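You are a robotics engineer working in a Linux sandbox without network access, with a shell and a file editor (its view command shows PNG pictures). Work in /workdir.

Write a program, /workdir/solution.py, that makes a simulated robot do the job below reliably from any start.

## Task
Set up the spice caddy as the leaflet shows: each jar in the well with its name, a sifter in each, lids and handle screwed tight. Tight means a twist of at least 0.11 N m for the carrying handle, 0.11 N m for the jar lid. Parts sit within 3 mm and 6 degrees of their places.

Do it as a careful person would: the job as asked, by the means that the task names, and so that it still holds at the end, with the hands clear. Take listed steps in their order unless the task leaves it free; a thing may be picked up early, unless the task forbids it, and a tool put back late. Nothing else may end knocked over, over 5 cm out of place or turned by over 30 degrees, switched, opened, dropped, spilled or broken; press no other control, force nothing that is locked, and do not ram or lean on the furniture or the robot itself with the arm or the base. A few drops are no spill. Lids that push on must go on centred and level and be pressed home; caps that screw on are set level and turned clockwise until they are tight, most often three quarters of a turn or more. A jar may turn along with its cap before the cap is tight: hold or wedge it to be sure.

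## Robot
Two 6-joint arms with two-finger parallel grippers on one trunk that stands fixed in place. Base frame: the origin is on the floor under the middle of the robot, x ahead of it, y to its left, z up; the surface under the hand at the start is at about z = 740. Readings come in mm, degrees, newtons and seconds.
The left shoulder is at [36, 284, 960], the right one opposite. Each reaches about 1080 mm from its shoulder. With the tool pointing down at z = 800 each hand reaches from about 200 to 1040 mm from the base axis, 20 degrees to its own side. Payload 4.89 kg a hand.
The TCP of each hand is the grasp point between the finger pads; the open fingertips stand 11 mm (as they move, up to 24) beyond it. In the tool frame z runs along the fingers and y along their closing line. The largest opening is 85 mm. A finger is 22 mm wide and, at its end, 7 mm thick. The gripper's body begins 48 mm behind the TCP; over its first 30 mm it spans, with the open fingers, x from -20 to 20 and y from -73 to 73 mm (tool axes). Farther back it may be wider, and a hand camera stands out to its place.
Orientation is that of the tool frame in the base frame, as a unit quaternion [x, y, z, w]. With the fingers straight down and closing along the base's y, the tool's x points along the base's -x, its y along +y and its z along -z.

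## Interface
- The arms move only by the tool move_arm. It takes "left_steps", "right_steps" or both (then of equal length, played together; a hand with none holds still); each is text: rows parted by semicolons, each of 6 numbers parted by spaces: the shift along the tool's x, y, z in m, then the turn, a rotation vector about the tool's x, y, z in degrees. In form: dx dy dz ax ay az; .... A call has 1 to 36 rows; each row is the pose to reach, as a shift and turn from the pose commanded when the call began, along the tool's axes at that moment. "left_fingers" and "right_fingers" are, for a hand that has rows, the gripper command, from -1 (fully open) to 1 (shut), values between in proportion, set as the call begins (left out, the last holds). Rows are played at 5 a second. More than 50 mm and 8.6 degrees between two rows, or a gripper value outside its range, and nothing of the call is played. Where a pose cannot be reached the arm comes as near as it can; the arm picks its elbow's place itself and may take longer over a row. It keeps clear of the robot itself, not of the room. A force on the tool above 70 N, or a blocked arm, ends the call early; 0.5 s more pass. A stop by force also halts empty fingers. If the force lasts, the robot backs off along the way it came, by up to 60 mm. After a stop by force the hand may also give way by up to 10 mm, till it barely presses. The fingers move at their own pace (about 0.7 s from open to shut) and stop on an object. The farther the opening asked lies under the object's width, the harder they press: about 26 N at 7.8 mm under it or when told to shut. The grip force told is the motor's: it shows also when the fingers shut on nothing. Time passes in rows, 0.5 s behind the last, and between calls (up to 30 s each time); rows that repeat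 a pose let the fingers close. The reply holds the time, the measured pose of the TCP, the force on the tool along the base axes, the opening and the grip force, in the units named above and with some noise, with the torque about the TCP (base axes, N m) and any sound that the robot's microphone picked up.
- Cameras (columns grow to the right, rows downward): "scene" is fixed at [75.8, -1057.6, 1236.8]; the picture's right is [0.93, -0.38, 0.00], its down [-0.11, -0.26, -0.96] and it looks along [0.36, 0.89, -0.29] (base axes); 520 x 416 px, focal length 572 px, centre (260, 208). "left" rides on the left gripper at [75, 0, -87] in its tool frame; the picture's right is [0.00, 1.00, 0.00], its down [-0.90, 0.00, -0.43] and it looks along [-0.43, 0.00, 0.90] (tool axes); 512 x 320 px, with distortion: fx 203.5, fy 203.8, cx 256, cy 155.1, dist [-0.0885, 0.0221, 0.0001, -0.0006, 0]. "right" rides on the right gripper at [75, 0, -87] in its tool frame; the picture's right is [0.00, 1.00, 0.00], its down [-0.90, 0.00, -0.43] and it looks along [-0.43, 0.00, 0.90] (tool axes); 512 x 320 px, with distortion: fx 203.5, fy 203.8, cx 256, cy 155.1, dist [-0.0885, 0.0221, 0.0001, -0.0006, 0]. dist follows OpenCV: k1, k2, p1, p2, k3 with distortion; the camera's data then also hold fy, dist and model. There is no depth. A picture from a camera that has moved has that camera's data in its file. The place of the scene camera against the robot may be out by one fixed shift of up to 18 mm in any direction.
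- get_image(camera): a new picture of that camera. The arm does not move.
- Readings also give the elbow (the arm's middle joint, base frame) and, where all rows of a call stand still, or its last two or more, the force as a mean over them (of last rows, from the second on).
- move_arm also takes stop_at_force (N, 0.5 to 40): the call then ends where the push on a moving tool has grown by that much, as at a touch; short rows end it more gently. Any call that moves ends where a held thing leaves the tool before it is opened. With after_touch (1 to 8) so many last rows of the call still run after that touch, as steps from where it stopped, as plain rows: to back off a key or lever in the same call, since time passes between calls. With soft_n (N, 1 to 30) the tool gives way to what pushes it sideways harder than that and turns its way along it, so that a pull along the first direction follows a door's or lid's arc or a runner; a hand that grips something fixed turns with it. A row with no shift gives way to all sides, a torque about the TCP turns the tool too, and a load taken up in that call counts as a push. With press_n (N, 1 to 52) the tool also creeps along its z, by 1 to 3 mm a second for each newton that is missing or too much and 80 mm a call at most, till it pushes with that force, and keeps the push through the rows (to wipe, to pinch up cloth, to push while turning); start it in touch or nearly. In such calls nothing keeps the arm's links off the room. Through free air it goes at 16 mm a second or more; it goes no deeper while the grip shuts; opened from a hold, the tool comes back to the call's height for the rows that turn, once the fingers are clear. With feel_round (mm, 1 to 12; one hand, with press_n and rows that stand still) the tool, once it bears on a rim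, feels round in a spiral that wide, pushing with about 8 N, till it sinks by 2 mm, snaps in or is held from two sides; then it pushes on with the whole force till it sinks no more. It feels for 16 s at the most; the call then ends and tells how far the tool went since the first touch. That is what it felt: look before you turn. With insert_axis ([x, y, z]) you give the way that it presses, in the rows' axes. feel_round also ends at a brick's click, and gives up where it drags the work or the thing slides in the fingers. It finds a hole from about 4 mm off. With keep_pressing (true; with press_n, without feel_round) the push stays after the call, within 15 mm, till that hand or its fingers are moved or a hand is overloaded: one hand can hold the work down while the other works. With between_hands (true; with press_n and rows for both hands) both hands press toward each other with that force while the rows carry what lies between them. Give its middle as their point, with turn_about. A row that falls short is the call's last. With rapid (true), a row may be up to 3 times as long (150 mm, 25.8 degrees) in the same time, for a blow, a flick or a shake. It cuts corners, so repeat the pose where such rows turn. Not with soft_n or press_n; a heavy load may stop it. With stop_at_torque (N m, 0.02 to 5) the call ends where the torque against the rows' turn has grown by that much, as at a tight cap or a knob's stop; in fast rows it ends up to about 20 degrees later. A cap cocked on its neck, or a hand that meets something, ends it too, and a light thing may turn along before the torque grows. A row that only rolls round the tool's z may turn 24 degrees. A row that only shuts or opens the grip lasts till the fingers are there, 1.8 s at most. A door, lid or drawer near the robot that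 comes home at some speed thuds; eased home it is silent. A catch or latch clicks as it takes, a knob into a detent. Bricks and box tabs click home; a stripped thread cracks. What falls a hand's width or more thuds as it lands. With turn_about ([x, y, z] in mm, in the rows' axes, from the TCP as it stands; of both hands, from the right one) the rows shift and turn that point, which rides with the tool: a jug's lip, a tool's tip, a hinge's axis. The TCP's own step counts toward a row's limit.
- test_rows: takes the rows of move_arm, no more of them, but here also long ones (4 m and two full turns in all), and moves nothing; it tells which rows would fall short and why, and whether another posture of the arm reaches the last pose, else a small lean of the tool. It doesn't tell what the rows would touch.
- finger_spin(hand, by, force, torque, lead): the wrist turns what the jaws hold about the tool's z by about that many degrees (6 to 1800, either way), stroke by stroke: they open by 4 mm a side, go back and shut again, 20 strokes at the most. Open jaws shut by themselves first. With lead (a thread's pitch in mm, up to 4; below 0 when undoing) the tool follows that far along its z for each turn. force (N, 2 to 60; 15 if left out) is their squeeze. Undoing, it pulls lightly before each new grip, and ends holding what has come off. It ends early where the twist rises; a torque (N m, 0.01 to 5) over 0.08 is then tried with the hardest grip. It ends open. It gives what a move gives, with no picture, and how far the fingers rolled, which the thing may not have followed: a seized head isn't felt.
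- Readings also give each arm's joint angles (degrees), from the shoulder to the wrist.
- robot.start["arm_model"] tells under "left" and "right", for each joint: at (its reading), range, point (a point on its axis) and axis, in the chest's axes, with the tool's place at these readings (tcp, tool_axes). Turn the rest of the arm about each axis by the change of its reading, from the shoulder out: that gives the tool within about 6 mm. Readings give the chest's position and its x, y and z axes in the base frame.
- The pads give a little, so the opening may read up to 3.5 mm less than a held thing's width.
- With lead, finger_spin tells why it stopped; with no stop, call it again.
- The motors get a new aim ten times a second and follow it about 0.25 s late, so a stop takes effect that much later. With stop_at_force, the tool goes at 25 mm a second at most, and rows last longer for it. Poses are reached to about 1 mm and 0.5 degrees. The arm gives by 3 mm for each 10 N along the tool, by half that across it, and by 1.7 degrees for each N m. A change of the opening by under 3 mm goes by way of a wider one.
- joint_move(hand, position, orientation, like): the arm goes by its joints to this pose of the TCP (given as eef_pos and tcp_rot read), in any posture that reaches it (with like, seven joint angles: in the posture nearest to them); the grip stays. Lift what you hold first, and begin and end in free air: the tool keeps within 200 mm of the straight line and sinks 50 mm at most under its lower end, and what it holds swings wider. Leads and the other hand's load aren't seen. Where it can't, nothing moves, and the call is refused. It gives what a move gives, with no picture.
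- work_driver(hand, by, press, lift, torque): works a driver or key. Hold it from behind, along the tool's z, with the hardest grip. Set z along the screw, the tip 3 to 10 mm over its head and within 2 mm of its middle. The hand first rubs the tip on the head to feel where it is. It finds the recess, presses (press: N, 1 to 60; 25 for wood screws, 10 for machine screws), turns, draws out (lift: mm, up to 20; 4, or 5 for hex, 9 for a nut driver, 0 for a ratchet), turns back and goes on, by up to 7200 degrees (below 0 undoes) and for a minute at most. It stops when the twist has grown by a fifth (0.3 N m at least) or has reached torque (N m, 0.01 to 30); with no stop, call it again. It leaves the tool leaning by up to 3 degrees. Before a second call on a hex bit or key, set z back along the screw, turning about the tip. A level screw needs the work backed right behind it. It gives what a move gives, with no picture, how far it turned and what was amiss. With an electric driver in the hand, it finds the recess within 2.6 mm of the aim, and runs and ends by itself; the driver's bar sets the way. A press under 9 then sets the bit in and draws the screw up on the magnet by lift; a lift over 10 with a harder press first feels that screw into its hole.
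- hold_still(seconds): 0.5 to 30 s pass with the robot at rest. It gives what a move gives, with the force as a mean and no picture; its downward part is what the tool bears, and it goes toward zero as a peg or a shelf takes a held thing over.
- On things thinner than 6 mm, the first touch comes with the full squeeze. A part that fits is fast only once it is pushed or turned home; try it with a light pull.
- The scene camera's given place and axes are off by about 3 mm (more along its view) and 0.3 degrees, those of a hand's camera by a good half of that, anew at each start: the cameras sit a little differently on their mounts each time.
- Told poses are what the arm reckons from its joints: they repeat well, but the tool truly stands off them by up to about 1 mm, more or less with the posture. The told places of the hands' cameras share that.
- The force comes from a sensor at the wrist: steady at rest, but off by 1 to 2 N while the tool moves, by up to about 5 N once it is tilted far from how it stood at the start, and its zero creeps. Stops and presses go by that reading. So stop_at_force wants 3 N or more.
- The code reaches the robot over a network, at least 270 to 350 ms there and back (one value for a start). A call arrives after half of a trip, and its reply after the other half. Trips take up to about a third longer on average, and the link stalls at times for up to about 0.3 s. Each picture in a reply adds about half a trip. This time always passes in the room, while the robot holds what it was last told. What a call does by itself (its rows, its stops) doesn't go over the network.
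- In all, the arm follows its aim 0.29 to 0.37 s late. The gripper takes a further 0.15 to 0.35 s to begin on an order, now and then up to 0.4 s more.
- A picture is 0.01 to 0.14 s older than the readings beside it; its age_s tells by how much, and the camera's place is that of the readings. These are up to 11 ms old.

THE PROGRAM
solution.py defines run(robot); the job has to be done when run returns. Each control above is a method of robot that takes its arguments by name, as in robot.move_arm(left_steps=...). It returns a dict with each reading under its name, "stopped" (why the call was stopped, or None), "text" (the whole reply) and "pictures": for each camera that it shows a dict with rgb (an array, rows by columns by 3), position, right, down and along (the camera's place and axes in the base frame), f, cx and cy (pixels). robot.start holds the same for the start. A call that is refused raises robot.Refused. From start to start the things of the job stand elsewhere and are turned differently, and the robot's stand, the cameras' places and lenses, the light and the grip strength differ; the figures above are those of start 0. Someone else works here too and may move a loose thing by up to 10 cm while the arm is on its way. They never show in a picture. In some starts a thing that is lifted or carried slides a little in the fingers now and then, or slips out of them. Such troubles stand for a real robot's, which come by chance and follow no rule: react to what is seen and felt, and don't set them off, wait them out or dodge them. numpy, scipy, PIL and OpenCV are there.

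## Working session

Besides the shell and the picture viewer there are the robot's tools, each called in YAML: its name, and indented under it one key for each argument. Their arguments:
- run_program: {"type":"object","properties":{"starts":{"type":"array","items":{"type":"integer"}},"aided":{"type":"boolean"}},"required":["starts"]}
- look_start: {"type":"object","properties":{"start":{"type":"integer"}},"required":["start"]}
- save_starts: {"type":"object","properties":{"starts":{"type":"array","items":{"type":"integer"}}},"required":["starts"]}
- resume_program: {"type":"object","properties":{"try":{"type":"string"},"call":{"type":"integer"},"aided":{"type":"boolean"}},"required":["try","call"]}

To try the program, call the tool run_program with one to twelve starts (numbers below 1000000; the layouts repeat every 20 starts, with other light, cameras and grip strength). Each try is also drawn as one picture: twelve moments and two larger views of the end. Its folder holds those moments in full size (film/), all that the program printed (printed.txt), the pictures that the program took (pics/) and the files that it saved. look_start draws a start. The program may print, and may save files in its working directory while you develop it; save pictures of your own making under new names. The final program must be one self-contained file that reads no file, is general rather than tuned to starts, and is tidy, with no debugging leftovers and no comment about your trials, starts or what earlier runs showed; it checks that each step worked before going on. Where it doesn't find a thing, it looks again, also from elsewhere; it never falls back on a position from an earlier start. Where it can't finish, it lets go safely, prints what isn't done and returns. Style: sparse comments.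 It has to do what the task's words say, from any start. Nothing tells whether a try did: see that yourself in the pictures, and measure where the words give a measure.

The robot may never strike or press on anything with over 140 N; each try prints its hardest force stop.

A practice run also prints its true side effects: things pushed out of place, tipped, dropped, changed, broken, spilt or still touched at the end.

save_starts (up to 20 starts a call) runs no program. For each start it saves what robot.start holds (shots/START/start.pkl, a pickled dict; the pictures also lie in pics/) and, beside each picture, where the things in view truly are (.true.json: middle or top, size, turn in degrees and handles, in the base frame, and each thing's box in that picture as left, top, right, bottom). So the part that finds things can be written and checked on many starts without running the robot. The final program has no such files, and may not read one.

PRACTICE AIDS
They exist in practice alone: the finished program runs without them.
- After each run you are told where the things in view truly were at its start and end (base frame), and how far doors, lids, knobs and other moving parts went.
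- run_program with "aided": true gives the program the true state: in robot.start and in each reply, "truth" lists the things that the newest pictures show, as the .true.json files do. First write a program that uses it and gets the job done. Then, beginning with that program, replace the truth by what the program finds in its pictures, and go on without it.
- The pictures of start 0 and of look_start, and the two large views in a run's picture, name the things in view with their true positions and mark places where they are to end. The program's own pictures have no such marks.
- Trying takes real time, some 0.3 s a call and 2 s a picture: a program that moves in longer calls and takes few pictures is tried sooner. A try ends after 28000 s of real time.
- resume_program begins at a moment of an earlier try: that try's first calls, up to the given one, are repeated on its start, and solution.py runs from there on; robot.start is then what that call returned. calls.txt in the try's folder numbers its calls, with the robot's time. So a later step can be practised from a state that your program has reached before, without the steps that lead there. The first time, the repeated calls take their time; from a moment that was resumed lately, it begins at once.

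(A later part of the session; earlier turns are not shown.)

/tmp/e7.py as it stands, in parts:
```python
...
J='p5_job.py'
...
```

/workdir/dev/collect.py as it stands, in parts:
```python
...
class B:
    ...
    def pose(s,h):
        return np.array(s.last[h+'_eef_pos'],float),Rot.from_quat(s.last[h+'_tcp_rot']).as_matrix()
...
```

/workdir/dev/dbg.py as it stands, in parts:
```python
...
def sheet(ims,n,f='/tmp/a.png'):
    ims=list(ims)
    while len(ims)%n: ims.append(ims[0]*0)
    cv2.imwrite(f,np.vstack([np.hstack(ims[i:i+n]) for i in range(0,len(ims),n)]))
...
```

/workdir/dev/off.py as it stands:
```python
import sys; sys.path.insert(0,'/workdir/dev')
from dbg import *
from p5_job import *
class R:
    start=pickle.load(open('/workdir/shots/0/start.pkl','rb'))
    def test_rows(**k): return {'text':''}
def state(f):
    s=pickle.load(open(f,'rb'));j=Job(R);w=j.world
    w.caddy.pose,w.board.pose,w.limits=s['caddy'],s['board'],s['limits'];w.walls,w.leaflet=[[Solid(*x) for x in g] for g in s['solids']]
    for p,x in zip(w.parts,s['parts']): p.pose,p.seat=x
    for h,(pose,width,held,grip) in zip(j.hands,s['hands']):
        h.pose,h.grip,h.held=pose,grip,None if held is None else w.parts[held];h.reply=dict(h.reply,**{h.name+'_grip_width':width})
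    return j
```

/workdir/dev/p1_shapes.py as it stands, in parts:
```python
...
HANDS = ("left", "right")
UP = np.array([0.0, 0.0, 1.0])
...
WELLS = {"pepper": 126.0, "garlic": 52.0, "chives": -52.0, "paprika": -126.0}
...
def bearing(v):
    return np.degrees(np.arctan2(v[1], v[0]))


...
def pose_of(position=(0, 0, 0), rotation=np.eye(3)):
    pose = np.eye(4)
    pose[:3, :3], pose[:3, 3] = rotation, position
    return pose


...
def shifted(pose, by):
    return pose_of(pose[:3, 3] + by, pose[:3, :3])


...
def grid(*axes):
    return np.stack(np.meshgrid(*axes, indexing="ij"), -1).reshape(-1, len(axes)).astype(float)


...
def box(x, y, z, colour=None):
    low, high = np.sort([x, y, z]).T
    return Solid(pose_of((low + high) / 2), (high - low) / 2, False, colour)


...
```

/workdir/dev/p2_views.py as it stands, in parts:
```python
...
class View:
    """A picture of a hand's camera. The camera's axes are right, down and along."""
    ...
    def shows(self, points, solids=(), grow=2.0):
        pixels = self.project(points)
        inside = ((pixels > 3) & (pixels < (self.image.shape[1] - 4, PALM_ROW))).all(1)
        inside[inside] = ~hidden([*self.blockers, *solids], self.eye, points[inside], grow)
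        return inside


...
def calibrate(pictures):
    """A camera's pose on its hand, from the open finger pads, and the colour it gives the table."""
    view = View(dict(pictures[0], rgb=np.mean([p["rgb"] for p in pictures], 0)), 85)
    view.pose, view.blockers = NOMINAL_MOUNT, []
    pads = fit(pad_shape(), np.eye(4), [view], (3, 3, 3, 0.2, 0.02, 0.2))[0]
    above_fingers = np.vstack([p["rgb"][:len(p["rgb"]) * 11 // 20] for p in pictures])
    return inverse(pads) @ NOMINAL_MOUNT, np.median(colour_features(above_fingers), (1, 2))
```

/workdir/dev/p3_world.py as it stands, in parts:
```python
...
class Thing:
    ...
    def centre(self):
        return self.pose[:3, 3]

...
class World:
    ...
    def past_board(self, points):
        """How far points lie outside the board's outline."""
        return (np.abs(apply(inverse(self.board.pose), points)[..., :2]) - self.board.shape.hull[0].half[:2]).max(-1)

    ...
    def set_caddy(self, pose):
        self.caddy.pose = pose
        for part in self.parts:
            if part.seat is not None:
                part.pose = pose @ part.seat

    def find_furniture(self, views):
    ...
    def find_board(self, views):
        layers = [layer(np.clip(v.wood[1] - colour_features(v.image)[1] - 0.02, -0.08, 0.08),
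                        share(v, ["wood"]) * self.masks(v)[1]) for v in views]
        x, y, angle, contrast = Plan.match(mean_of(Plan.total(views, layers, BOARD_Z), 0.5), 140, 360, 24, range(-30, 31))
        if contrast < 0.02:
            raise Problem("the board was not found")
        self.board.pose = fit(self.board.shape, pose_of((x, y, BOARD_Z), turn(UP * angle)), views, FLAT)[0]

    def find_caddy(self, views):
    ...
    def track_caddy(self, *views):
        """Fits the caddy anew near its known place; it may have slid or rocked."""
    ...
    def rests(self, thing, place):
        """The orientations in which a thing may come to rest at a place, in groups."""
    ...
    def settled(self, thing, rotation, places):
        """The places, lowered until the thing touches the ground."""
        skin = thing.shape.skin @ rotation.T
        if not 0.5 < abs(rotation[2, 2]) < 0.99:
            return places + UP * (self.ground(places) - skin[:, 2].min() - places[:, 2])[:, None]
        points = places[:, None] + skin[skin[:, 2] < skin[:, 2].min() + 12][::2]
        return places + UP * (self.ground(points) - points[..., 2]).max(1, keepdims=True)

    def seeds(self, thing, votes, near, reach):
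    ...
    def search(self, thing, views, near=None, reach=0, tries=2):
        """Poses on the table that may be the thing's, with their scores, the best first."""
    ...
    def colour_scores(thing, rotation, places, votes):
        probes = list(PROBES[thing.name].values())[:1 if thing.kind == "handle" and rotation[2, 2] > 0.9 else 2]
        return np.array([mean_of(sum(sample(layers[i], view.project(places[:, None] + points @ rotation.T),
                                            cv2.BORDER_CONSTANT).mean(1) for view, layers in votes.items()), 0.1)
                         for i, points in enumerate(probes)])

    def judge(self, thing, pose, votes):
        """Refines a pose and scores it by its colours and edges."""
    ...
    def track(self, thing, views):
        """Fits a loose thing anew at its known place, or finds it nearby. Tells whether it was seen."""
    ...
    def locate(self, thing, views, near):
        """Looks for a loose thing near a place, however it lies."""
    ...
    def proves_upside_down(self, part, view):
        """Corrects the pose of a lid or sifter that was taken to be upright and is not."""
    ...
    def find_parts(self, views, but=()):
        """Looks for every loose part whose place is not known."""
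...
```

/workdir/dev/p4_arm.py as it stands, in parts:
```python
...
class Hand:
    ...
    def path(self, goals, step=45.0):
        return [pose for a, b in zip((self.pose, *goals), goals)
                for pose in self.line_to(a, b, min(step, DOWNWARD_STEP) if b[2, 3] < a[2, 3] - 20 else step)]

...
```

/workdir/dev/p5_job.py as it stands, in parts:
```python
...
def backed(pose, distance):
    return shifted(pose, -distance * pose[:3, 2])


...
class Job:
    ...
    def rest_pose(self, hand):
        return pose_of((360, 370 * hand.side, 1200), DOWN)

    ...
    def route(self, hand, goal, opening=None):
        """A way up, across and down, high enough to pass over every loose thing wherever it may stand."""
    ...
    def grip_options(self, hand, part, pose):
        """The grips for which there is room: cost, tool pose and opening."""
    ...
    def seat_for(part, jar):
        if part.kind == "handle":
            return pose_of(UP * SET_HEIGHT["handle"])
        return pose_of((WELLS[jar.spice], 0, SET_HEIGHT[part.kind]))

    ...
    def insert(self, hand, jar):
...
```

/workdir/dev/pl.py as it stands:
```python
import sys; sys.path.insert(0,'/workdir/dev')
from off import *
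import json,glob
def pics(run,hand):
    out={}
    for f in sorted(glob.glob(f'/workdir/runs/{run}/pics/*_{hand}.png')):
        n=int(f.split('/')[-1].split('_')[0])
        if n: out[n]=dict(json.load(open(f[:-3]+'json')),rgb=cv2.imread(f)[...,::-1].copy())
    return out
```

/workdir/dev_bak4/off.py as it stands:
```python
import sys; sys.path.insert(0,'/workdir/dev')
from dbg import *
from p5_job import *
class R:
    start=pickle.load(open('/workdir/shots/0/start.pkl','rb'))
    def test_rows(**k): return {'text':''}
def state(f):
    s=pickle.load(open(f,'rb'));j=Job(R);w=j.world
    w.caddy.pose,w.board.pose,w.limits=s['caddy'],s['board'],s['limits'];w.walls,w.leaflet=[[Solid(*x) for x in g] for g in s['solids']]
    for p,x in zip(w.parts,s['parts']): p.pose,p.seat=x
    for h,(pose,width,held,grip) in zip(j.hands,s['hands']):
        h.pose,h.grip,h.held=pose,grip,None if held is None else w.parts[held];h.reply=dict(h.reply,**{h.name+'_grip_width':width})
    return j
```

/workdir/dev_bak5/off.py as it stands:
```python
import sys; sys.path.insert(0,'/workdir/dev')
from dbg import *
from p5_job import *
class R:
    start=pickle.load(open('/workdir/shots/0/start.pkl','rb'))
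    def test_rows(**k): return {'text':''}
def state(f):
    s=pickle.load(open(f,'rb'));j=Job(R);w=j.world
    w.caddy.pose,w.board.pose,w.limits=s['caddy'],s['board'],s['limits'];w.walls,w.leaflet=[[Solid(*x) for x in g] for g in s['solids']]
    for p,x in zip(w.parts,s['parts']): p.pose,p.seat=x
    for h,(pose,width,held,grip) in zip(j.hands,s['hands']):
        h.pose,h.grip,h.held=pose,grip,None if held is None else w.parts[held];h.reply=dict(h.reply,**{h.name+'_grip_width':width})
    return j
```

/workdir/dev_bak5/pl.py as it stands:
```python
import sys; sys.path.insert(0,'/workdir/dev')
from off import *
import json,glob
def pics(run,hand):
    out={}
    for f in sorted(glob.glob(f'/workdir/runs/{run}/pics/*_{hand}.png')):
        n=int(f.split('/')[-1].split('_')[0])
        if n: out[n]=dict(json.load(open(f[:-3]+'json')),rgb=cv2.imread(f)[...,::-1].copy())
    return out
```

View /tmp/a.png

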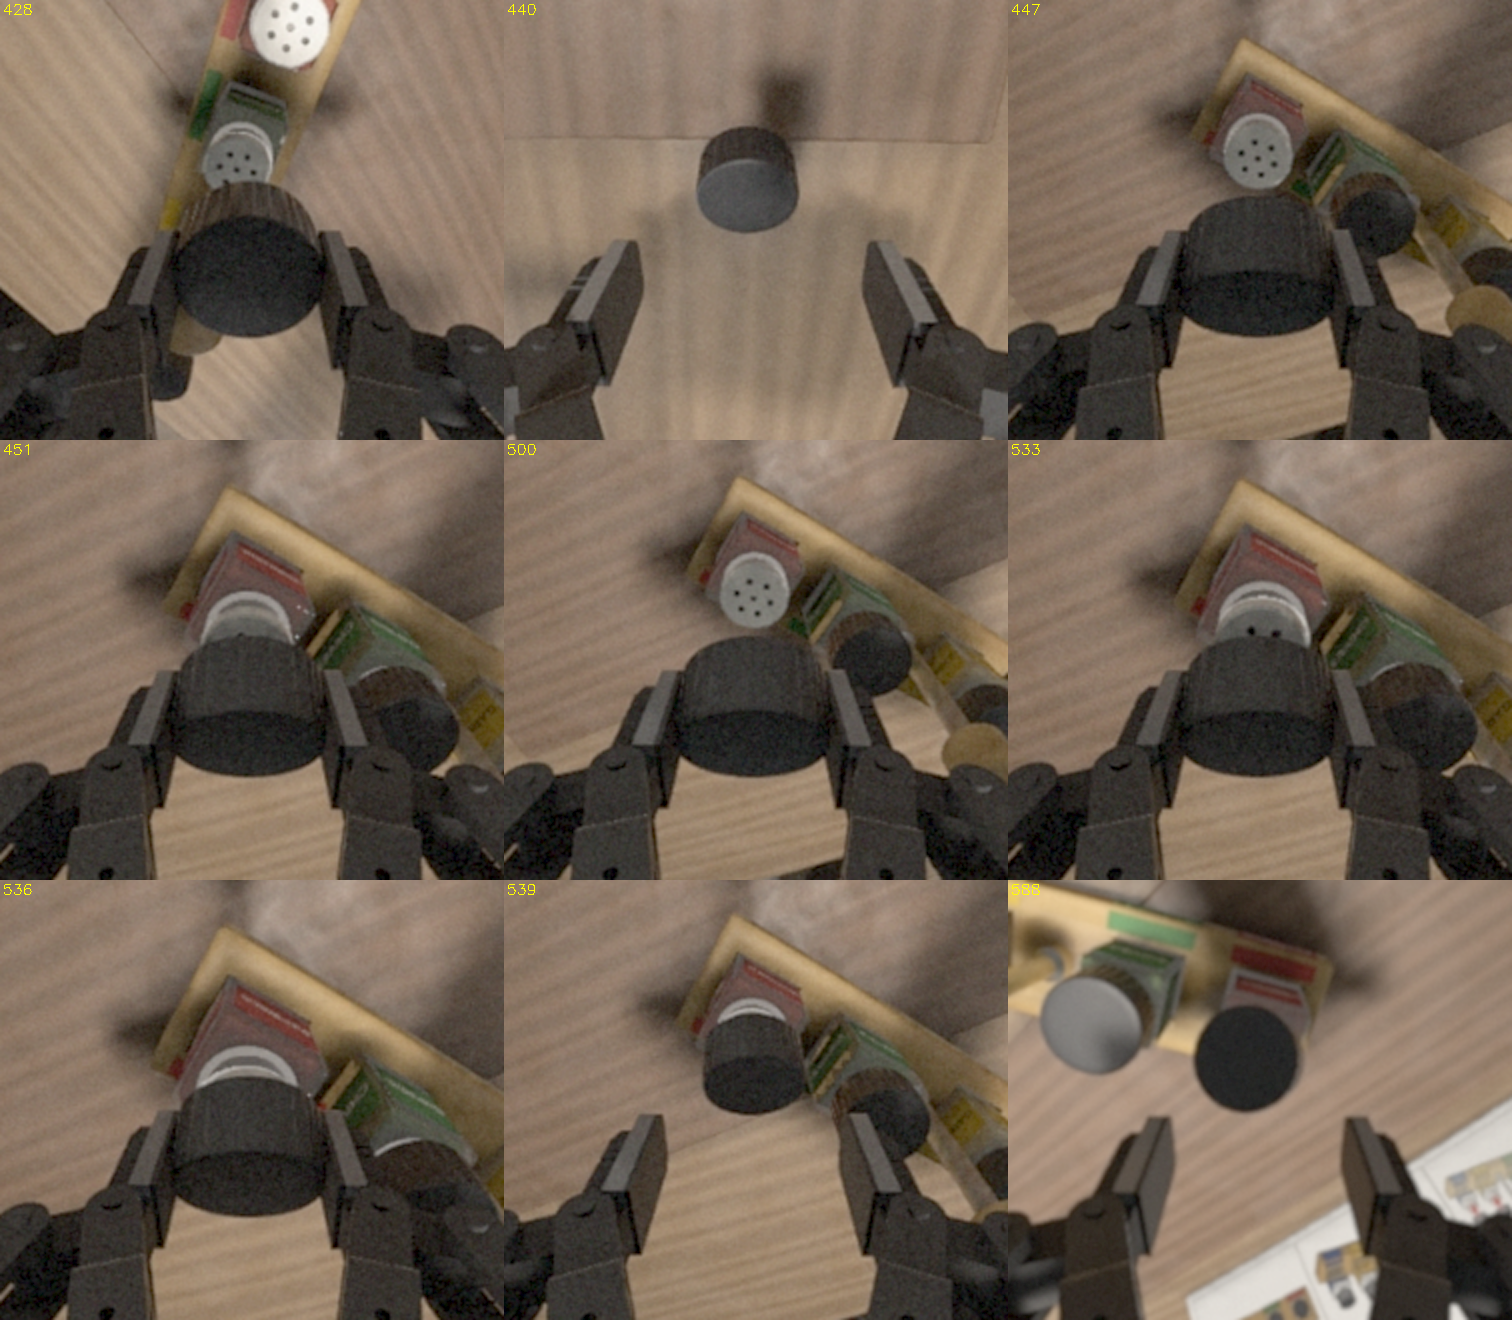

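```bash
cd /workdir; cp -r dev dev_bak6; cat >> dev/pl.py <<'E'
def surveyed(run):
    P={h:pics(run,h) for h in HANDS};j=Job(R);w=j.world;views=[]
    for h in j.hands:
        own=[P[h.name][n] for n in sorted(P[h.name])[:6]];h.camera=calibrate(own);views+=[View(p,85,*h.camera) for p in own]
    w.find_furniture(views);w.find_board(views);w.find_caddy(views);w.find_parts(views)
    def view(n,width=85):
        h=[h for h in j.hands if n in P[h.name]][0];return View(P[h.name][n],width,*h.camera)
    return j,views,view
def listing(run,a,b):
    P={h:pics(run,h) for h in HANDS};allp=sorted([(n,h) for h in HANDS for n in P[h]])
    calls=[l.split() for l in open(f'/workdir/runs/{run}/calls.txt') if 'get_image' in l]
    for (n,h),c in zip(allp,calls):
        if a<float(c[1])<b:
            v=View(P[h][n],40); print(c[0],c[1],n,h[0],v.tool[:3,3].round().astype(int),v.tool[:3,2].round(2))
def show(run,ns,cols=3,box=(0,280,76,436),z=1.4):
    P={h:pics(run,h) for h in HANDS};ims=[]
    for n in ns:
        im=(P['left'].get(n) or P['right'][n])['rgb'][box[0]:box[1],box[2]:box[3],::-1]; im=cv2.resize(im,None,fx=z,fy=z,interpolation=cv2.INTER_CUBIC); im=(255*(im/255)**.7).astype(np.uint8)
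        cv2.putText(im,str(n),(2,14),0,.5,(0,255,255),1); ims.append(im)
    sheet(ims,cols)
E
cat > /tmp/v.py <<'E'
import sys; sys.path.insert(0,'/workdir/dev')
from pl import *
j,views,view=surveyed('028_start107');w=j.world
print(w.board.pose[:3,3],bearing(w.board.pose[:3,0]))
for p in w.parts: print(p.name,p.centre,p.tilt)
lid=min(w.lids,key=lambda p:p.centre[1]);v=view(440,70)
votes=w.votes(lid,[v])
s,p=w.judge(lid,lid.pose,votes);print('keep',s,p[:3,3],p[:3,2])
for s,p in w.search(lid,[v],lid.centre,160,3):print(s,p[:3,3],p[:3,2])
for g in w.rests(lid,lid.centre):
    for r in g[:1]:
        pl=w.settled(lid,r,lid.centre[None])[0]
        for vs in ([v],views):
            s,p=w.judge(lid,pose_of(pl,r),w.votes(lid,vs));print(r[:,2],pl,'->',round(s,3),p[:3,3],p[:3,2])
E
python3 /tmp/v.py
```

```text
[687.17  74.40 752.01] -0.08071879432273273
pepper jar [621.37 274.47 802.05] 0.0016141576961837987
garlic jar [636.91 501.63 762.00] 89.99990348882308
chives jar [805.76  99.28 801.97] 0.0008512140380042928
paprika jar [ 923.50 -219.14  761.99] 90.00023198122472
handle [ 551.98 -109.08  827.00] 0.00018720435243309758
sifter [677.54 283.14 759.00] 0.00015119268238943115
sifter [520.58 232.90 747.00] 0.00016458134145313214
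sifter [537.60 308.06 753.91] 36.10118433851386
sifter [534.04 417.84 753.88] 24.755147092944306
lid [ 639.68 -250.27  764.01] 0.0001883185467974451
lid [ 767.10 -225.16  763.98] 0.0002991864554313027
lid [ 601.62 -174.10  764.00] 0.00013424080449624996
lid [ 711.01 -302.60  752.68] 2.6200257196331243
keep 0.2309286108912732 [ 710.43 -303.18  753.04] [-0.05  0.00  1.00]
0.24975294621740307 [ 708.32 -303.79  752.15] [ 0.04 -0.02  1.00]
[0.00 0.00 1.00] [ 711.01 -302.60  752.00] -> 0.0 [ 709.86 -298.87  751.94] [-0.05  0.09  0.99]
[0.00 0.00 1.00] [ 711.01 -302.60  752.00] -> 0.189 [ 710.92 -301.51  753.10] [-0.05  0.06  1.00]
[1.00 0.00 0.00] [ 711.01 -302.60  762.00] -> 0.072 [ 711.72 -300.84  762.09] [ 1.00 -0.05 -0.03]
[1.00 0.00 0.00] [ 711.01 -302.60  762.00] -> 0.181 [ 709.88 -300.44  760.64] [ 0.94 -0.15 -0.31]
[-0.00 -0.31  0.95] [ 711.01 -302.60  758.61] -> 0.438 [ 709.54 -302.13  758.18] [-0.00 -0.33  0.94]
[-0.00 -0.31  0.95] [ 711.01 -302.60  758.61] -> 0.374 [ 710.31 -300.64  757.01] [-0.02 -0.34  0.94]
[-0.00 -0.59  0.81] [ 711.01 -302.60  762.64] -> 0.183 [ 709.47 -302.01  762.64] [-0.01 -0.59  0.81]
[-0.00 -0.59  0.81] [ 711.01 -302.60  762.64] -> 0.199 [ 709.51 -300.09  762.61] [-0.06 -0.58  0.81]
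```

```bash
cd /workdir; cat >> /tmp/v.py <<'E'
print('----')
thing=lid;self=w
for vs in ([v],views):
  votes=w.votes(lid,vs)
  for seed in w.seeds(lid,votes,lid.centre,30):
    spot=seed+UP*32
    closest = sorted(vs, key=lambda v: np.linalg.norm(v.eye - spot) + 300 * (not v.shows(spot[None])[0]));vv={x:votes[x] for x in closest[:5]}
    print('seed',seed,w.past_board(seed))
    def best_place(rotation, middle, step):
            places = self.settled(thing, rotation, middle + step * grid(range(-2, 3), range(-2, 3), [0]))
            scores = self.colour_scores(thing, rotation, places, vv).mean(0)
            return scores.max(), rotation, places[scores.argmax()]
    for group in self.rests(thing, seed):
            rough = sorted((best_place(r, seed, thing.radius / 3.5) for r in group), key=first)
            s,r,pl=max((best_place(r, best_place(r, place, 4)[2], 1.5) for _, r, place in rough[-3:]), key=first)
            s2,p=w.judge(thing,pose_of(pl,r),vv)
            print(round(s,3),r[:,2],pl,round(s2,3),p[:3,3],p[:3,2])
E
python3 /tmp/v.py | sed -n '/----/,$p'; ls dev; cat dev/ev*.py | head -150
```

```text
----
seed [ 710.00 -306.00  740.00] 20.365386100590626
0.857 [0.00 0.00 1.00] [ 708.50 -306.00  752.00] 0.25 [ 708.32 -303.79  752.15] [ 0.04 -0.02  1.00]
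0.875 [0.97 0.26 0.00] [ 711.50 -301.21  762.00] 0.088 [ 711.94 -298.55  762.06] [0.97 0.26 0.01]
0.814 [-0.00 -0.31  0.95] [ 708.50 -303.50  758.61] 0.447 [ 709.55 -302.12  758.19] [ 0.00 -0.33  0.94]
0.823 [-0.00 -0.59  0.81] [ 708.50 -302.21  762.64] 0.183 [ 709.45 -302.02  762.64] [-0.01 -0.59  0.81]
seed [ 710.00 -302.00  740.00] 16.365390075417054
0.771 [0.00 0.00 1.00] [ 711.50 -302.00  752.00] 0.299 [ 711.01 -302.60  752.68] [-0.03 -0.03  1.00]
0.817 [0.00 1.00 0.00] [ 710.00 -299.50  762.00] 0.156 [ 709.78 -295.37  761.89] [-0.00  1.00 -0.01]
0.748 [-0.00 -0.31  0.95] [ 711.50 -302.00  758.61] 0.474 [ 710.04 -300.66  757.99] [-0.02 -0.33  0.94]
0.753 [-0.00 -0.59  0.81] [ 710.00 -300.50  762.64] 0.277 [ 709.47 -300.52  762.62] [-0.01 -0.59  0.81]
base0.py
bias.py
build.py
cam0.py
cases.py
collect.py
data.py
dbg.py
ed.py
ev1.py
ev2.py
ev3.py
ev4.py
exp.py
exp9.py
lg.sh
lint.py
off.py
p1_shapes.py
p2_views.py
p3_world.py
p4_arm.py
p5_job.py
pl.py
sb.py
sheet.py
st.py
x_drop.py
x_inj.py
x_r.py
x_r2.py
x_t.py
x_tr.py
x_w.py
from dbg import *
import time
sel=[int(a) for a in sys.argv[1:] if a.isdigit()];p3_world.VERBOSE='v' in sys.argv
NM={'handle':'carrying handle','lid':'jar lid','sifter':'sifter insert','caddy':'spice caddy'}
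for f in runs():
    if sel and int(f.split('start')[1].split('/')[0]) not in sel: continue
    n,S,T=load(f); t0=time.time();V,M=mkviews(S);B=board_of(n,T);LOG.clear()
    w=World();w.find_furniture(V[:8]);w.find_board(V[:8]);ok=w.find_caddy(V[:8]);t1=time.time();w.find_parts(V[:8])
    pickle.dump(w,open(f'/tmp/w{n}.pkl','wb'))
    lf=[t for t in T if 'leaf' in t['name']]
    print(n,'t %.1f %.1f'%(t1-t0,time.time()-t1),'leaf',w.leaflet and lf and w.leaflet[0].pose[:2,3]-lf[0]['centre'][:2],ok)
    for t in T:
        if t['name'] not in SH: continue
        c=[p for p in w.known() if NM.get(p.name,p.name)==t['name']]
        if not c: print('   MISSING',t['name'],t['centre']);continue
        p=min(c,key=lambda p:np.linalg.norm(p.centre-t['centre']));e=p.centre-t['centre']-UP*12*(p.kind=='caddy')
        dy=wrap(bearing(p.pose[:3,0])-t['yaw'],90 if p.kind=='jar' else 360) if p.kind in('jar','caddy') and t['tilt']<10 else 0
        if np.linalg.norm(e)>5 or abs(p.tilt-t['tilt'])>10 or abs(dy)>5: print('   ',t['name'],t['centre'],t['tilt'],e,'tilt %.0f dyaw %.1f'%(p.tilt,dy))
    good=[s for nm,s,P in LOG if any(np.linalg.norm(P[:3,3]-t['centre'])<15 and t['name']==NM.get(nm,nm) for t in T)]
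    print('    min good %.2f'%min(good),'bad',[(nm,round(float(s),2)) for nm,s,P in LOG if s not in good and s>.05])
from dbg import *
import time
sel=[a for a in sys.argv[1:] if a[0].isdigit()];p3_world.VERBOSE='v' in sys.argv
ims=[]
for n,w,p,V,t in pickle.load(open('/tmp/cases.pkl','rb')):
    if sel and n not in sel: continue
    c=np.array(t['centre']);V=V[-3:]
    w.find_caddy(V) if np.linalg.norm((c-w.caddy.centre)[:2])<150 and 'c' in sys.argv else 0
    t0=time.time();a=(w.search(p,V,c+[20,10,0],160,3) or [(0,None)])[0];t1=time.time();b=w.search_aloft(p,V,c+[20,10,0])
    f=lambda r:'%.2f e%3.0f t%3.0f'%(r[0],np.linalg.norm(r[1][:3,3]-c),angle_between(r[1][:3,2],UP)) if r[1] is not None else '-'
    print(n,p.name,'z%d t%d'%(c[2],t['tilt']),'|',f(a),'|',f(b),'%.0fs'%(time.time()-t1),flush=True)
    if sel: ims+=[crop(v,[(p.shape,b[1])] if b[1] is not None else [],c,50,3,txt=n) for v in V]
if ims: sheet(ims,6)
from dbg import *
NM={'handle':'carrying handle','lid':'jar lid','sifter':'sifter insert','caddy':'spice caddy'}
R={int(f.split('start')[1].split('/')[0])%20:f for f in sorted(glob.glob('/workdir/runs/01[569]_start*/shots.pkl'))}
for n in sorted(R)[int(sys.argv[1])::2]:
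    V=loadrun(R[n].split('/')[-2])[:12];T={}
    for v in V:
        for t in v.p['truth'] or []: T[(t['name'],tuple(np.round(np.array(t['centre'])/8)))]=t
    T=list(T.values());LOG.clear()
    w=World();w.find_furniture(V);w.find_board(V);ok=w.find_caddy(V);w.find_parts(V);pickle.dump(w,open(f'/tmp/w{n}.pkl','wb'))
    out=[]
    for p in w.parts:
        if p.pose is None: out.append(('MISSING',p.name));continue
        t=min((t for t in T if t['name']==NM.get(p.name,p.name)),key=lambda t:np.linalg.norm(p.centre-t['centre']))
        e=np.linalg.norm(p.centre-t['centre'])
        if e>5 or abs(p.tilt-t['tilt'])>10: out.append((p.name,round(e),round(p.tilt),t['tilt']))
    good=[s for nm,s,P in LOG if any(np.linalg.norm(P[:3,3]-t['centre'])<15 and t['name']==NM.get(nm,nm) for t in T)]
    p=w.steady_place();c=w.past_board(apply(w.caddy.pose,grid((-162,162),(-40,40),[-35])));we=w.past_board(apply(w.caddy.pose,grid(list(WELLS.values()),[0],[-35])))
    print(n,out,'min %.2f'%min(good),[(nm,round(float(s),2)) for nm,s,P in LOG if s not in good and s>.05],'| corners %.0f %.0f'%(c.min(),c.max()),'wells %.0f'%we.max(),'tilt %.1f'%w.caddy.tilt,p is not None and (p[:3,3]-w.caddy.centre,round(bearing(p[:3,0])-bearing(w.caddy.pose[:3,0]))))
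import os; os.environ['OMP_NUM_THREADS']=os.environ['OPENBLAS_NUM_THREADS']='1'
import sys; sys.path.insert(0,"/workdir/dev")
from off import *
import re,glob,time,multiprocessing as mp
cv2.setNumThreads(1)
NM={'handle':'carrying handle','lid':'jar lid','sifter':'sifter insert'}
def cases():
    out=[]
    for d in sorted(glob.glob('/workdir/runs/02[0-9]_*')):
        if not os.path.exists(d+'/log.txt'): continue
        L=open(d+'/log.txt').read().split('\n');sh=None
        for i,l in enumerate(L):
            m=re.match(r'\s*(\d+) SETBACK the (handle|\w+ jar) slipped',l)
            if m:
                f=[x for k in (0,1) if os.path.exists(x:=f'{d}/state{int(m[1])-k}.pkl')]
                if not f: continue
                sh=sh or pickle.load(open(d+'/shots.pkl','rb'))
                n=[int(q[1]) for x in L[i:] if (q:=re.match(r'\s*\d+ pic (\d+)',x))][:3]
                t=[t for k in n for t in sh[k]['truth'] or [] if t['name']==NM.get(m[2],m[2])]
                if len(t)>1 and t[-1]['centre'][2]>700 and np.allclose(t[0]['centre'],t[-1]['centre'],atol=2):
                    h=sh[n[0]]['hand']
                    out.append(dict(f=f[0],name=m[2],pics=[sh[k] for k in n],cam=calibrate([s for s in sh[:12] if s['hand']==h]),t=t[-1]))
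    return out
def setup(c):
    job=state(c['f']);w=job.world;views=[View(p,p['width'],*c['cam']) for p in c['pics']]
    part=[p for p in w.parts if p.name==c['name']][0];w.track_caddy(*views)
    return job,w,views,part,np.mean([v.tool[:3,3] for v in views],0)
def one(c):
    job,w,views,part,near=setup(c);t=c['t'];t0=time.time()
    seat=job.seat_for(part,part)
    if np.linalg.norm((w.caddy.pose@seat)[:3,3]-t['centre'])<5: return None
    w.locate(part,views,near)
    s=f"{c['i']} {c['f'][14:-4]} {c['name']} at {apply(inverse(w.caddy.pose),t['centre']).round()} tilt {t['tilt']} "
    if part.pose is None: return 'BAD '+s+'none'
    e=np.linalg.norm(part.centre-t['centre']);n=sum(len(job.grip_options(h,part,part.pose)) for h in job.hands)
    return ('BAD ' if e>8 or abs(part.tilt-t['tilt'])>10 else 'ok  ' if n else 'NOG ')+s+'err %.0f tilt %.0f grips %d (%.0fs)'%(e,part.tilt,n,time.time()-t0)
if not os.path.exists('/tmp/c4.pkl'): pickle.dump(cases(),open('/tmp/c4.pkl','wb'))
C=pickle.load(open('/tmp/c4.pkl','rb'))
for i,c in enumerate(C): c['i']=i
if __name__=='__main__':
    R=[r for r in mp.Pool().map(one,C,1) if r]
    print('\n'.join(r for r in R if r[:2]!='ok' or len(sys.argv)>1),len(R))
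```

```bash
cd /workdir; cat > /tmp/v.py <<'E'
import sys; sys.path.insert(0,'/workdir/dev')
from pl import *
listing('028_start105',760,1500)
E
python3 /tmp/v.py
```

```text
347 776.4 394 r [575 -51 941] [-0.01 -0.00 -1.00]
354 794.3 401 r [453 -33 835] [ 0.34  0.01 -0.94]
360 807.4 408 r [577 127 977] [ 0.00 -0.01 -1.00]
365 817.0 413 r [576 123 945] [-0.00  0.03 -1.00]
369 832.8 417 r [671  61 848] [-0.43  0.00 -0.91]
375 852.4 424 l [ 572   58 1030] [ 0.00  0.00 -1.00]
377 854.8 426 l [ 653  128 1030] [-0.00 -0.00 -1.00]
379 857.4 428 l [ 653  -13 1030] [ 0.00  0.00 -1.00]
384 879.7 433 r [669  64 847] [-0.42 -0.00 -0.91]
390 896.1 440 l [ 480  309 1070] [-0.18 -0.01 -0.98]
391 896.6 441 r [ 479 -130 1069] [-0.18 -0.00 -0.98]
393 899.1 443 l [ 640  310 1070] [-0.17  0.00 -0.99]
394 899.6 444 r [ 639 -130 1071] [-0.17  0.00 -0.98]
396 902.2 446 l [ 800  311 1069] [-0.01  0.00 -1.00]
397 902.6 447 r [ 799 -129 1071] [-0.00 -0.00 -1.00]
399 905.4 449 l [ 799  100 1070] [ 0.00 -0.00 -1.00]
400 905.8 450 r [ 799 -340 1069] [-0.00 -0.00 -1.00]
402 908.4 452 l [ 640  100 1069] [-0.17  0.00 -0.99]
403 908.8 453 r [ 639 -339 1069] [-0.17  0.00 -0.99]
405 911.2 455 l [ 480  101 1070] [-0.18  0.01 -0.98]
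406 911.7 456 r [ 479 -339 1071] [-0.17 -0.00 -0.98]
411 933.9 461 r [669  62 847] [-0.42  0.00 -0.91]
417 954.0 468 l [ 571   64 1028] [-0.00  0.00 -1.00]
419 956.4 470 l [ 652  134 1030] [-0.00  0.00 -1.00]
421 959.0 472 l [ 652   -7 1031] [ 0.00 -0.00 -1.00]
426 979.5 477 r [668  62 845] [-0.43 -0.00 -0.91]
432 999.9 484 l [ 572   65 1031] [ 0.00  0.00 -1.00]
434 1002.3 486 l [ 653  137 1030] [-0.00 -0.00 -1.00]
436 1005.0 488 l [ 653   -5 1031] [ 0.00 -0.01 -1.00]
441 1025.2 493 r [670  62 847] [-0.42  0.00 -0.91]
447 1041.6 499 l [ 480  310 1070] [-0.18  0.00 -0.98]
448 1042.2 500 r [ 480 -130 1069] [-0.17 -0.00 -0.98]
450 1044.8 502 l [ 640  310 1070] [-0.17  0.00 -0.99]
451 1045.2 503 r [ 640 -130 1070] [-0.17 -0.00 -0.99]
453 1047.8 506 l [ 800  309 1069] [-0.01 -0.00 -1.00]
454 1048.2 507 r [ 800 -129 1069] [-0.00  0.01 -1.00]
456 1050.9 509 l [ 800  100 1069] [ 0.00  0.00 -1.00]
457 1051.4 510 r [ 801 -339 1070] [ 0.00 -0.00 -1.00]
459 1053.9 512 l [ 640  100 1070] [-0.17  0.00 -0.99]
460 1054.4 513 r [ 639 -339 1070] [-0.17 -0.00 -0.99]
462 1057.0 515 l [ 480  101 1071] [-0.17 -0.01 -0.98]
463 1057.5 516 r [ 480 -339 1070] [-0.18 -0.00 -0.98]
468 1078.8 521 r [669  62 848] [-0.43 -0.00 -0.90]
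474 1098.3 527 l [ 573   59 1029] [ 0.00  0.00 -1.00]
476 1100.7 529 l [ 654  128 1030] [-0.00 -0.00 -1.00]
478 1103.3 532 l [ 653  -12 1029] [ 0.00  0.00 -1.00]
483 1126.0 537 r [668  63 846] [-0.43 -0.00 -0.90]
488 1162.1 543 l [697  77 834] [-0.68 -0.18 -0.71]
494 1171.6 549 l [660  68 825] [-0.68 -0.19 -0.71]
497 1184.2 552 l [717  72 816] [ 0.12  0.70 -0.71]
505 1205.6 560 r [714  62 846] [ 0.07  0.42 -0.91]
511 1214.9 566 r [712  83 830] [ 0.07  0.41 -0.91]
514 1226.6 570 r [721  89 821] [-0.21  0.37 -0.91]
521 1237.2 577 r [735  66 847] [-0.21  0.37 -0.91]
527 1246.6 583 r [722  83 830] [-0.21  0.37 -0.91]
530 1256.5 586 r [721  90 822] [-0.21  0.37 -0.91]
537 1266.9 593 r [735  66 848] [-0.21  0.37 -0.91]
543 1276.4 599 r [720  84 830] [-0.21  0.36 -0.91]
546 1288.4 602 r [721  90 822] [-0.21  0.37 -0.91]
553 1299.0 610 r [736  66 847] [-0.21  0.37 -0.91]
559 1308.3 616 r [725  84 830] [-0.21  0.37 -0.91]
562 1319.6 619 r [721  90 822] [-0.21  0.37 -0.91]
569 1329.9 626 r [735  65 847] [-0.21  0.37 -0.90]
575 1339.5 632 r [724  85 831] [-0.21  0.36 -0.91]
578 1352.2 635 r [721  91 821] [-0.22  0.37 -0.90]
585 1362.9 643 r [735  66 848] [-0.20  0.37 -0.91]
591 1372.4 649 r [728  87 830] [-0.21  0.37 -0.91]
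594 1383.2 652 r [721  89 821] [-0.21  0.37 -0.91]
603 1403.5 661 l [ 660   93 1029] [-0.01  0.00 -1.00]
605 1405.9 663 l [ 741  162 1031] [ 0.00  0.00 -1.00]
607 1408.5 665 l [ 740   22 1030] [-0.00 -0.00 -1.00]
611 1428.1 670 r [702 127 842] [ 0.28 -0.50 -0.82]
617 1437.4 676 r [715 102 830] [ 0.29 -0.49 -0.82]
620 1446.2 679 r [713 -59 803] [-0.59  0.49 -0.64]
627 1458.2 686 r [700 -48 848] [ 0.00  0.00 -1.00]
634 1476.8 693 r [577 203 977] [-0.00 -0.00 -1.00]
638 1484.7 697 r [574 200 907] [-0.02  0.01 -1.00]
642 1490.7 701 r [574 200 907] [-0.02  0.01 -1.00]
646 1496.8 705 r [575 200 907] [-0.02  0.01 -1.00]
```

```bash
cd /workdir; cat > /tmp/v.py <<'E'
import sys; sys.path.insert(0,'/workdir/dev')
from pl import *
show('028_start105',[417,424,426,543,549,552,560,566,570,577,583,586],4,z=1.1)
listing('028_start105',560,760)
E
python3 /tmp/v.py; sed -n 366,375p runs/028_start105/calls.txt
```

```text
249 577.5 290 r [578  25 977] [-0.00 -0.00 -1.00]
254 591.8 296 r [576  25 948] [ 0.01 -0.00 -1.00]
258 600.2 300 r [ 577 -331  836] [ 0.02  0.29 -0.96]
264 613.2 306 r [576 -49 978] [-0.00 -0.01 -1.00]
268 620.2 311 r [576 -51 912] [ 0.00 -0.00 -1.00]
272 625.9 315 r [576 -52 912] [ 0.01 -0.00 -1.00]
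276 632.1 319 r [577 -50 904] [ 0.00 -0.00 -1.00]
281 640.6 324 r [579 -50 946] [ 0.00  0.01 -1.00]
284 649.9 328 l [584 205 943] [-0.56 -0.32 -0.77]
289 661.9 333 r [577  24 945] [-0.00  0.01 -1.00]
325 728.8 371 r [576  24 942] [ 0.00 -0.00 -1.00]
327 733.0 373 r [574 -52 946] [-0.00 -0.00 -1.00]
366 820.9 s test_rows
367 827.5 s move_arm
368 832.4 s move_arm
369 832.8 s get_image
370 836.9 s test_rows
371 838.4 s move_arm
372 845.5 s move_arm
373 847.2 s move_arm
374 852.1 s move_arm
375 852.4 s get_image
```

View /tmp/a.png

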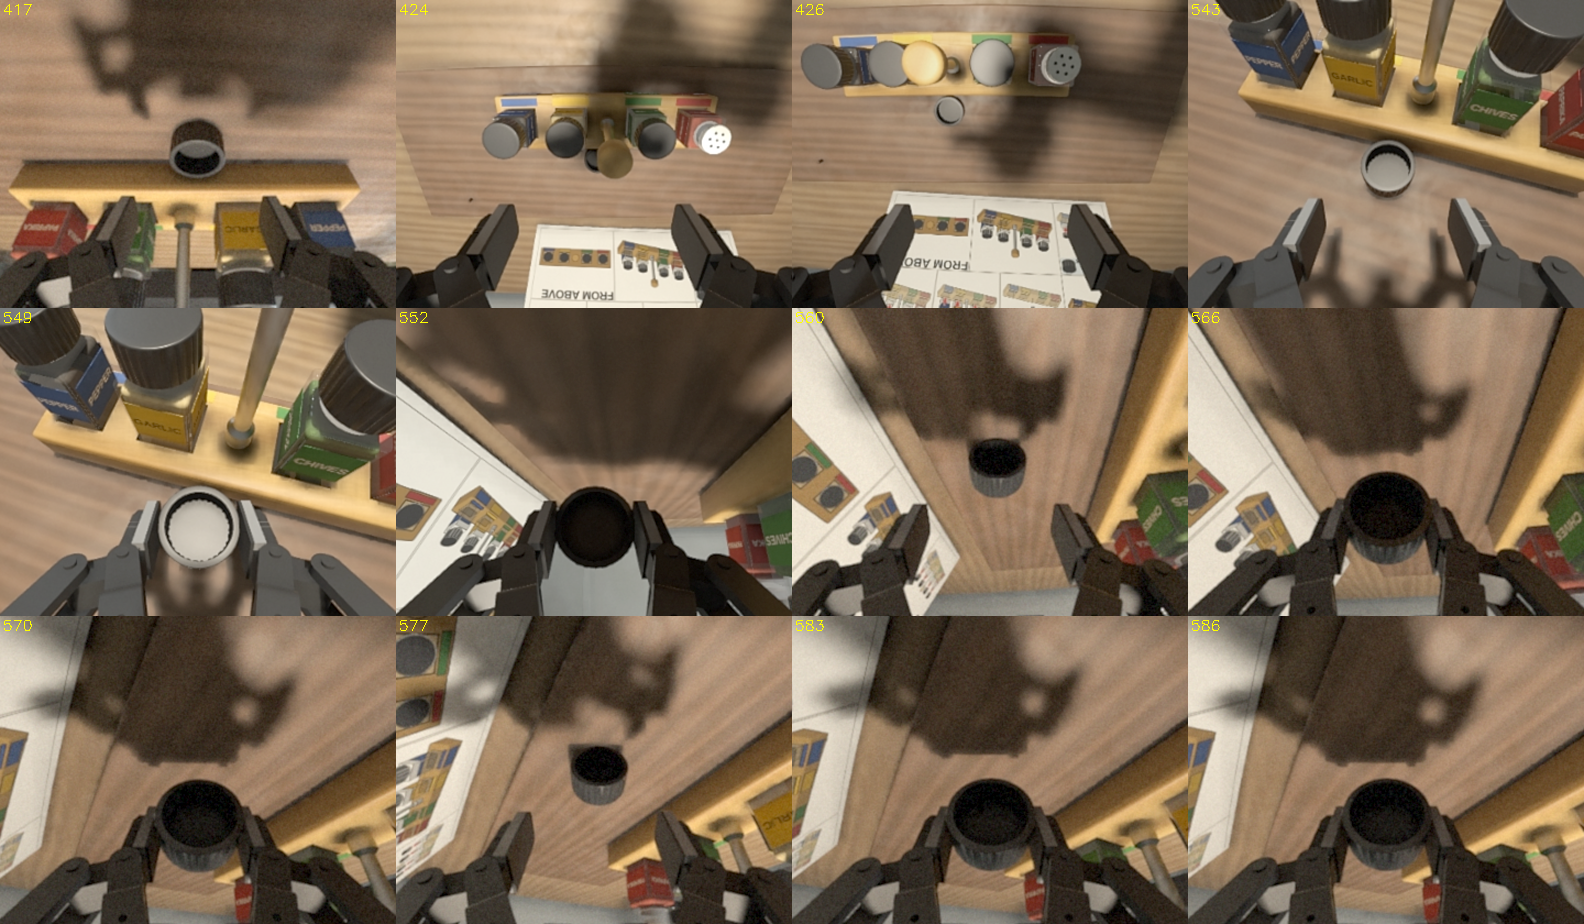

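```bash
cd /workdir; cat >> dev/pl.py <<'E'
def seat_all(j,jars=WELLS,sifters=(),lids=(),tight=()):
    w=j.world;J={p.spice:p for p in w.jars}
    w.handle.seat=pose_of(UP*75.5);w.handle.tight=True
    for s in jars: J[s].seat=j.seat_for(J[s],J[s])
    for p,s in zip(w.sifters,sifters): p.seat=j.seat_for(p,J[s])
    for p,s in zip(w.lids,lids): p.seat=shifted(j.seat_for(p,J[s]),UP*-3.9*(s in tight));p.tight=s in tight
    w.set_caddy(w.caddy.pose)
E
cat > /tmp/v.py <<'E'
import sys; sys.path.insert(0,'/workdir/dev')
from pl import *
j,views,view=surveyed('028_start105');w=j.world
seat_all(j,WELLS,WELLS,('pepper','garlic','chives'),('pepper','garlic'))
lid=w.lids[3];lid.pose=None
for h in j.hands: h.pose=j.rest_pose(h)
def opts():
    print(lid.centre,lid.axis,[sorted([(round(c),tuple(g[:3,2].round(2).tolist()),o, j.route(h,backed(g,67),o) is not None) for c,g,o in j.grip_options(h,lid,lid.pose)]) for h in j.hands])
V=[view(n) for n in (424,426,428)];print(w.track_caddy(*V));w.locate(lid,V,np.array([640,60,760]));opts()
v=view(433,60);print(w.track(lid,[v]));opts();print(w.proves_upside_down(lid,v));opts()
V=[view(n) for n in (468,470,472)];print(w.track_caddy(*V));w.locate(lid,V,np.array([640,60,760]));opts()
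v=view(477,60);print(w.track(lid,[v]));opts();print(w.proves_upside_down(lid,v));opts()
E
python3 /tmp/v.py
```

```text
True
[638.92  63.25 764.00] [-0.00  0.00  1.00] [[(205, (-0.42, -0.0, -0.91), np.float64(70.0), True), (219, (-0.42, -0.0, -0.91), np.float64(56.0), True)], [(203, (-0.42, -0.0, -0.91), np.float64(70.0), True), (217, (-0.42, -0.0, -0.91), np.float64(56.0), True)]]
True
[640.82  61.58 764.00] [0.00 0.00 1.00] [[(206, (-0.42, -0.04, -0.91), np.float64(70.0), True), (220, (-0.42, -0.04, -0.91), np.float64(56.0), True)], [(208, (-0.42, 0.07, -0.91), np.float64(70.0), True), (223, (-0.42, 0.07, -0.91), np.float64(56.0), True)]]
True
[631.43  62.28 774.00] [-0.00  1.00  0.00] [[], []]
True
[639.24  62.45 764.00] [-0.00  0.00  1.00] [[(204, (-0.42, -0.0, -0.91), np.float64(70.0), True), (218, (-0.42, -0.0, -0.91), np.float64(56.0), True)], [(202, (-0.42, -0.0, -0.91), np.float64(70.0), True), (216, (-0.42, -0.0, -0.91), np.float64(56.0), True)]]
True
[640.62  61.80 764.00] [0.00 0.00 1.00] [[(207, (-0.42, -0.04, -0.91), np.float64(70.0), True), (221, (-0.42, -0.04, -0.91), np.float64(56.0), True)], [(208, (-0.42, 0.07, -0.91), np.float64(70.0), True), (222, (-0.42, 0.07, -0.91), np.float64(56.0), True)]]
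True
[632.58  65.96 774.00] [0.22 0.97 0.00] [[], []]
```

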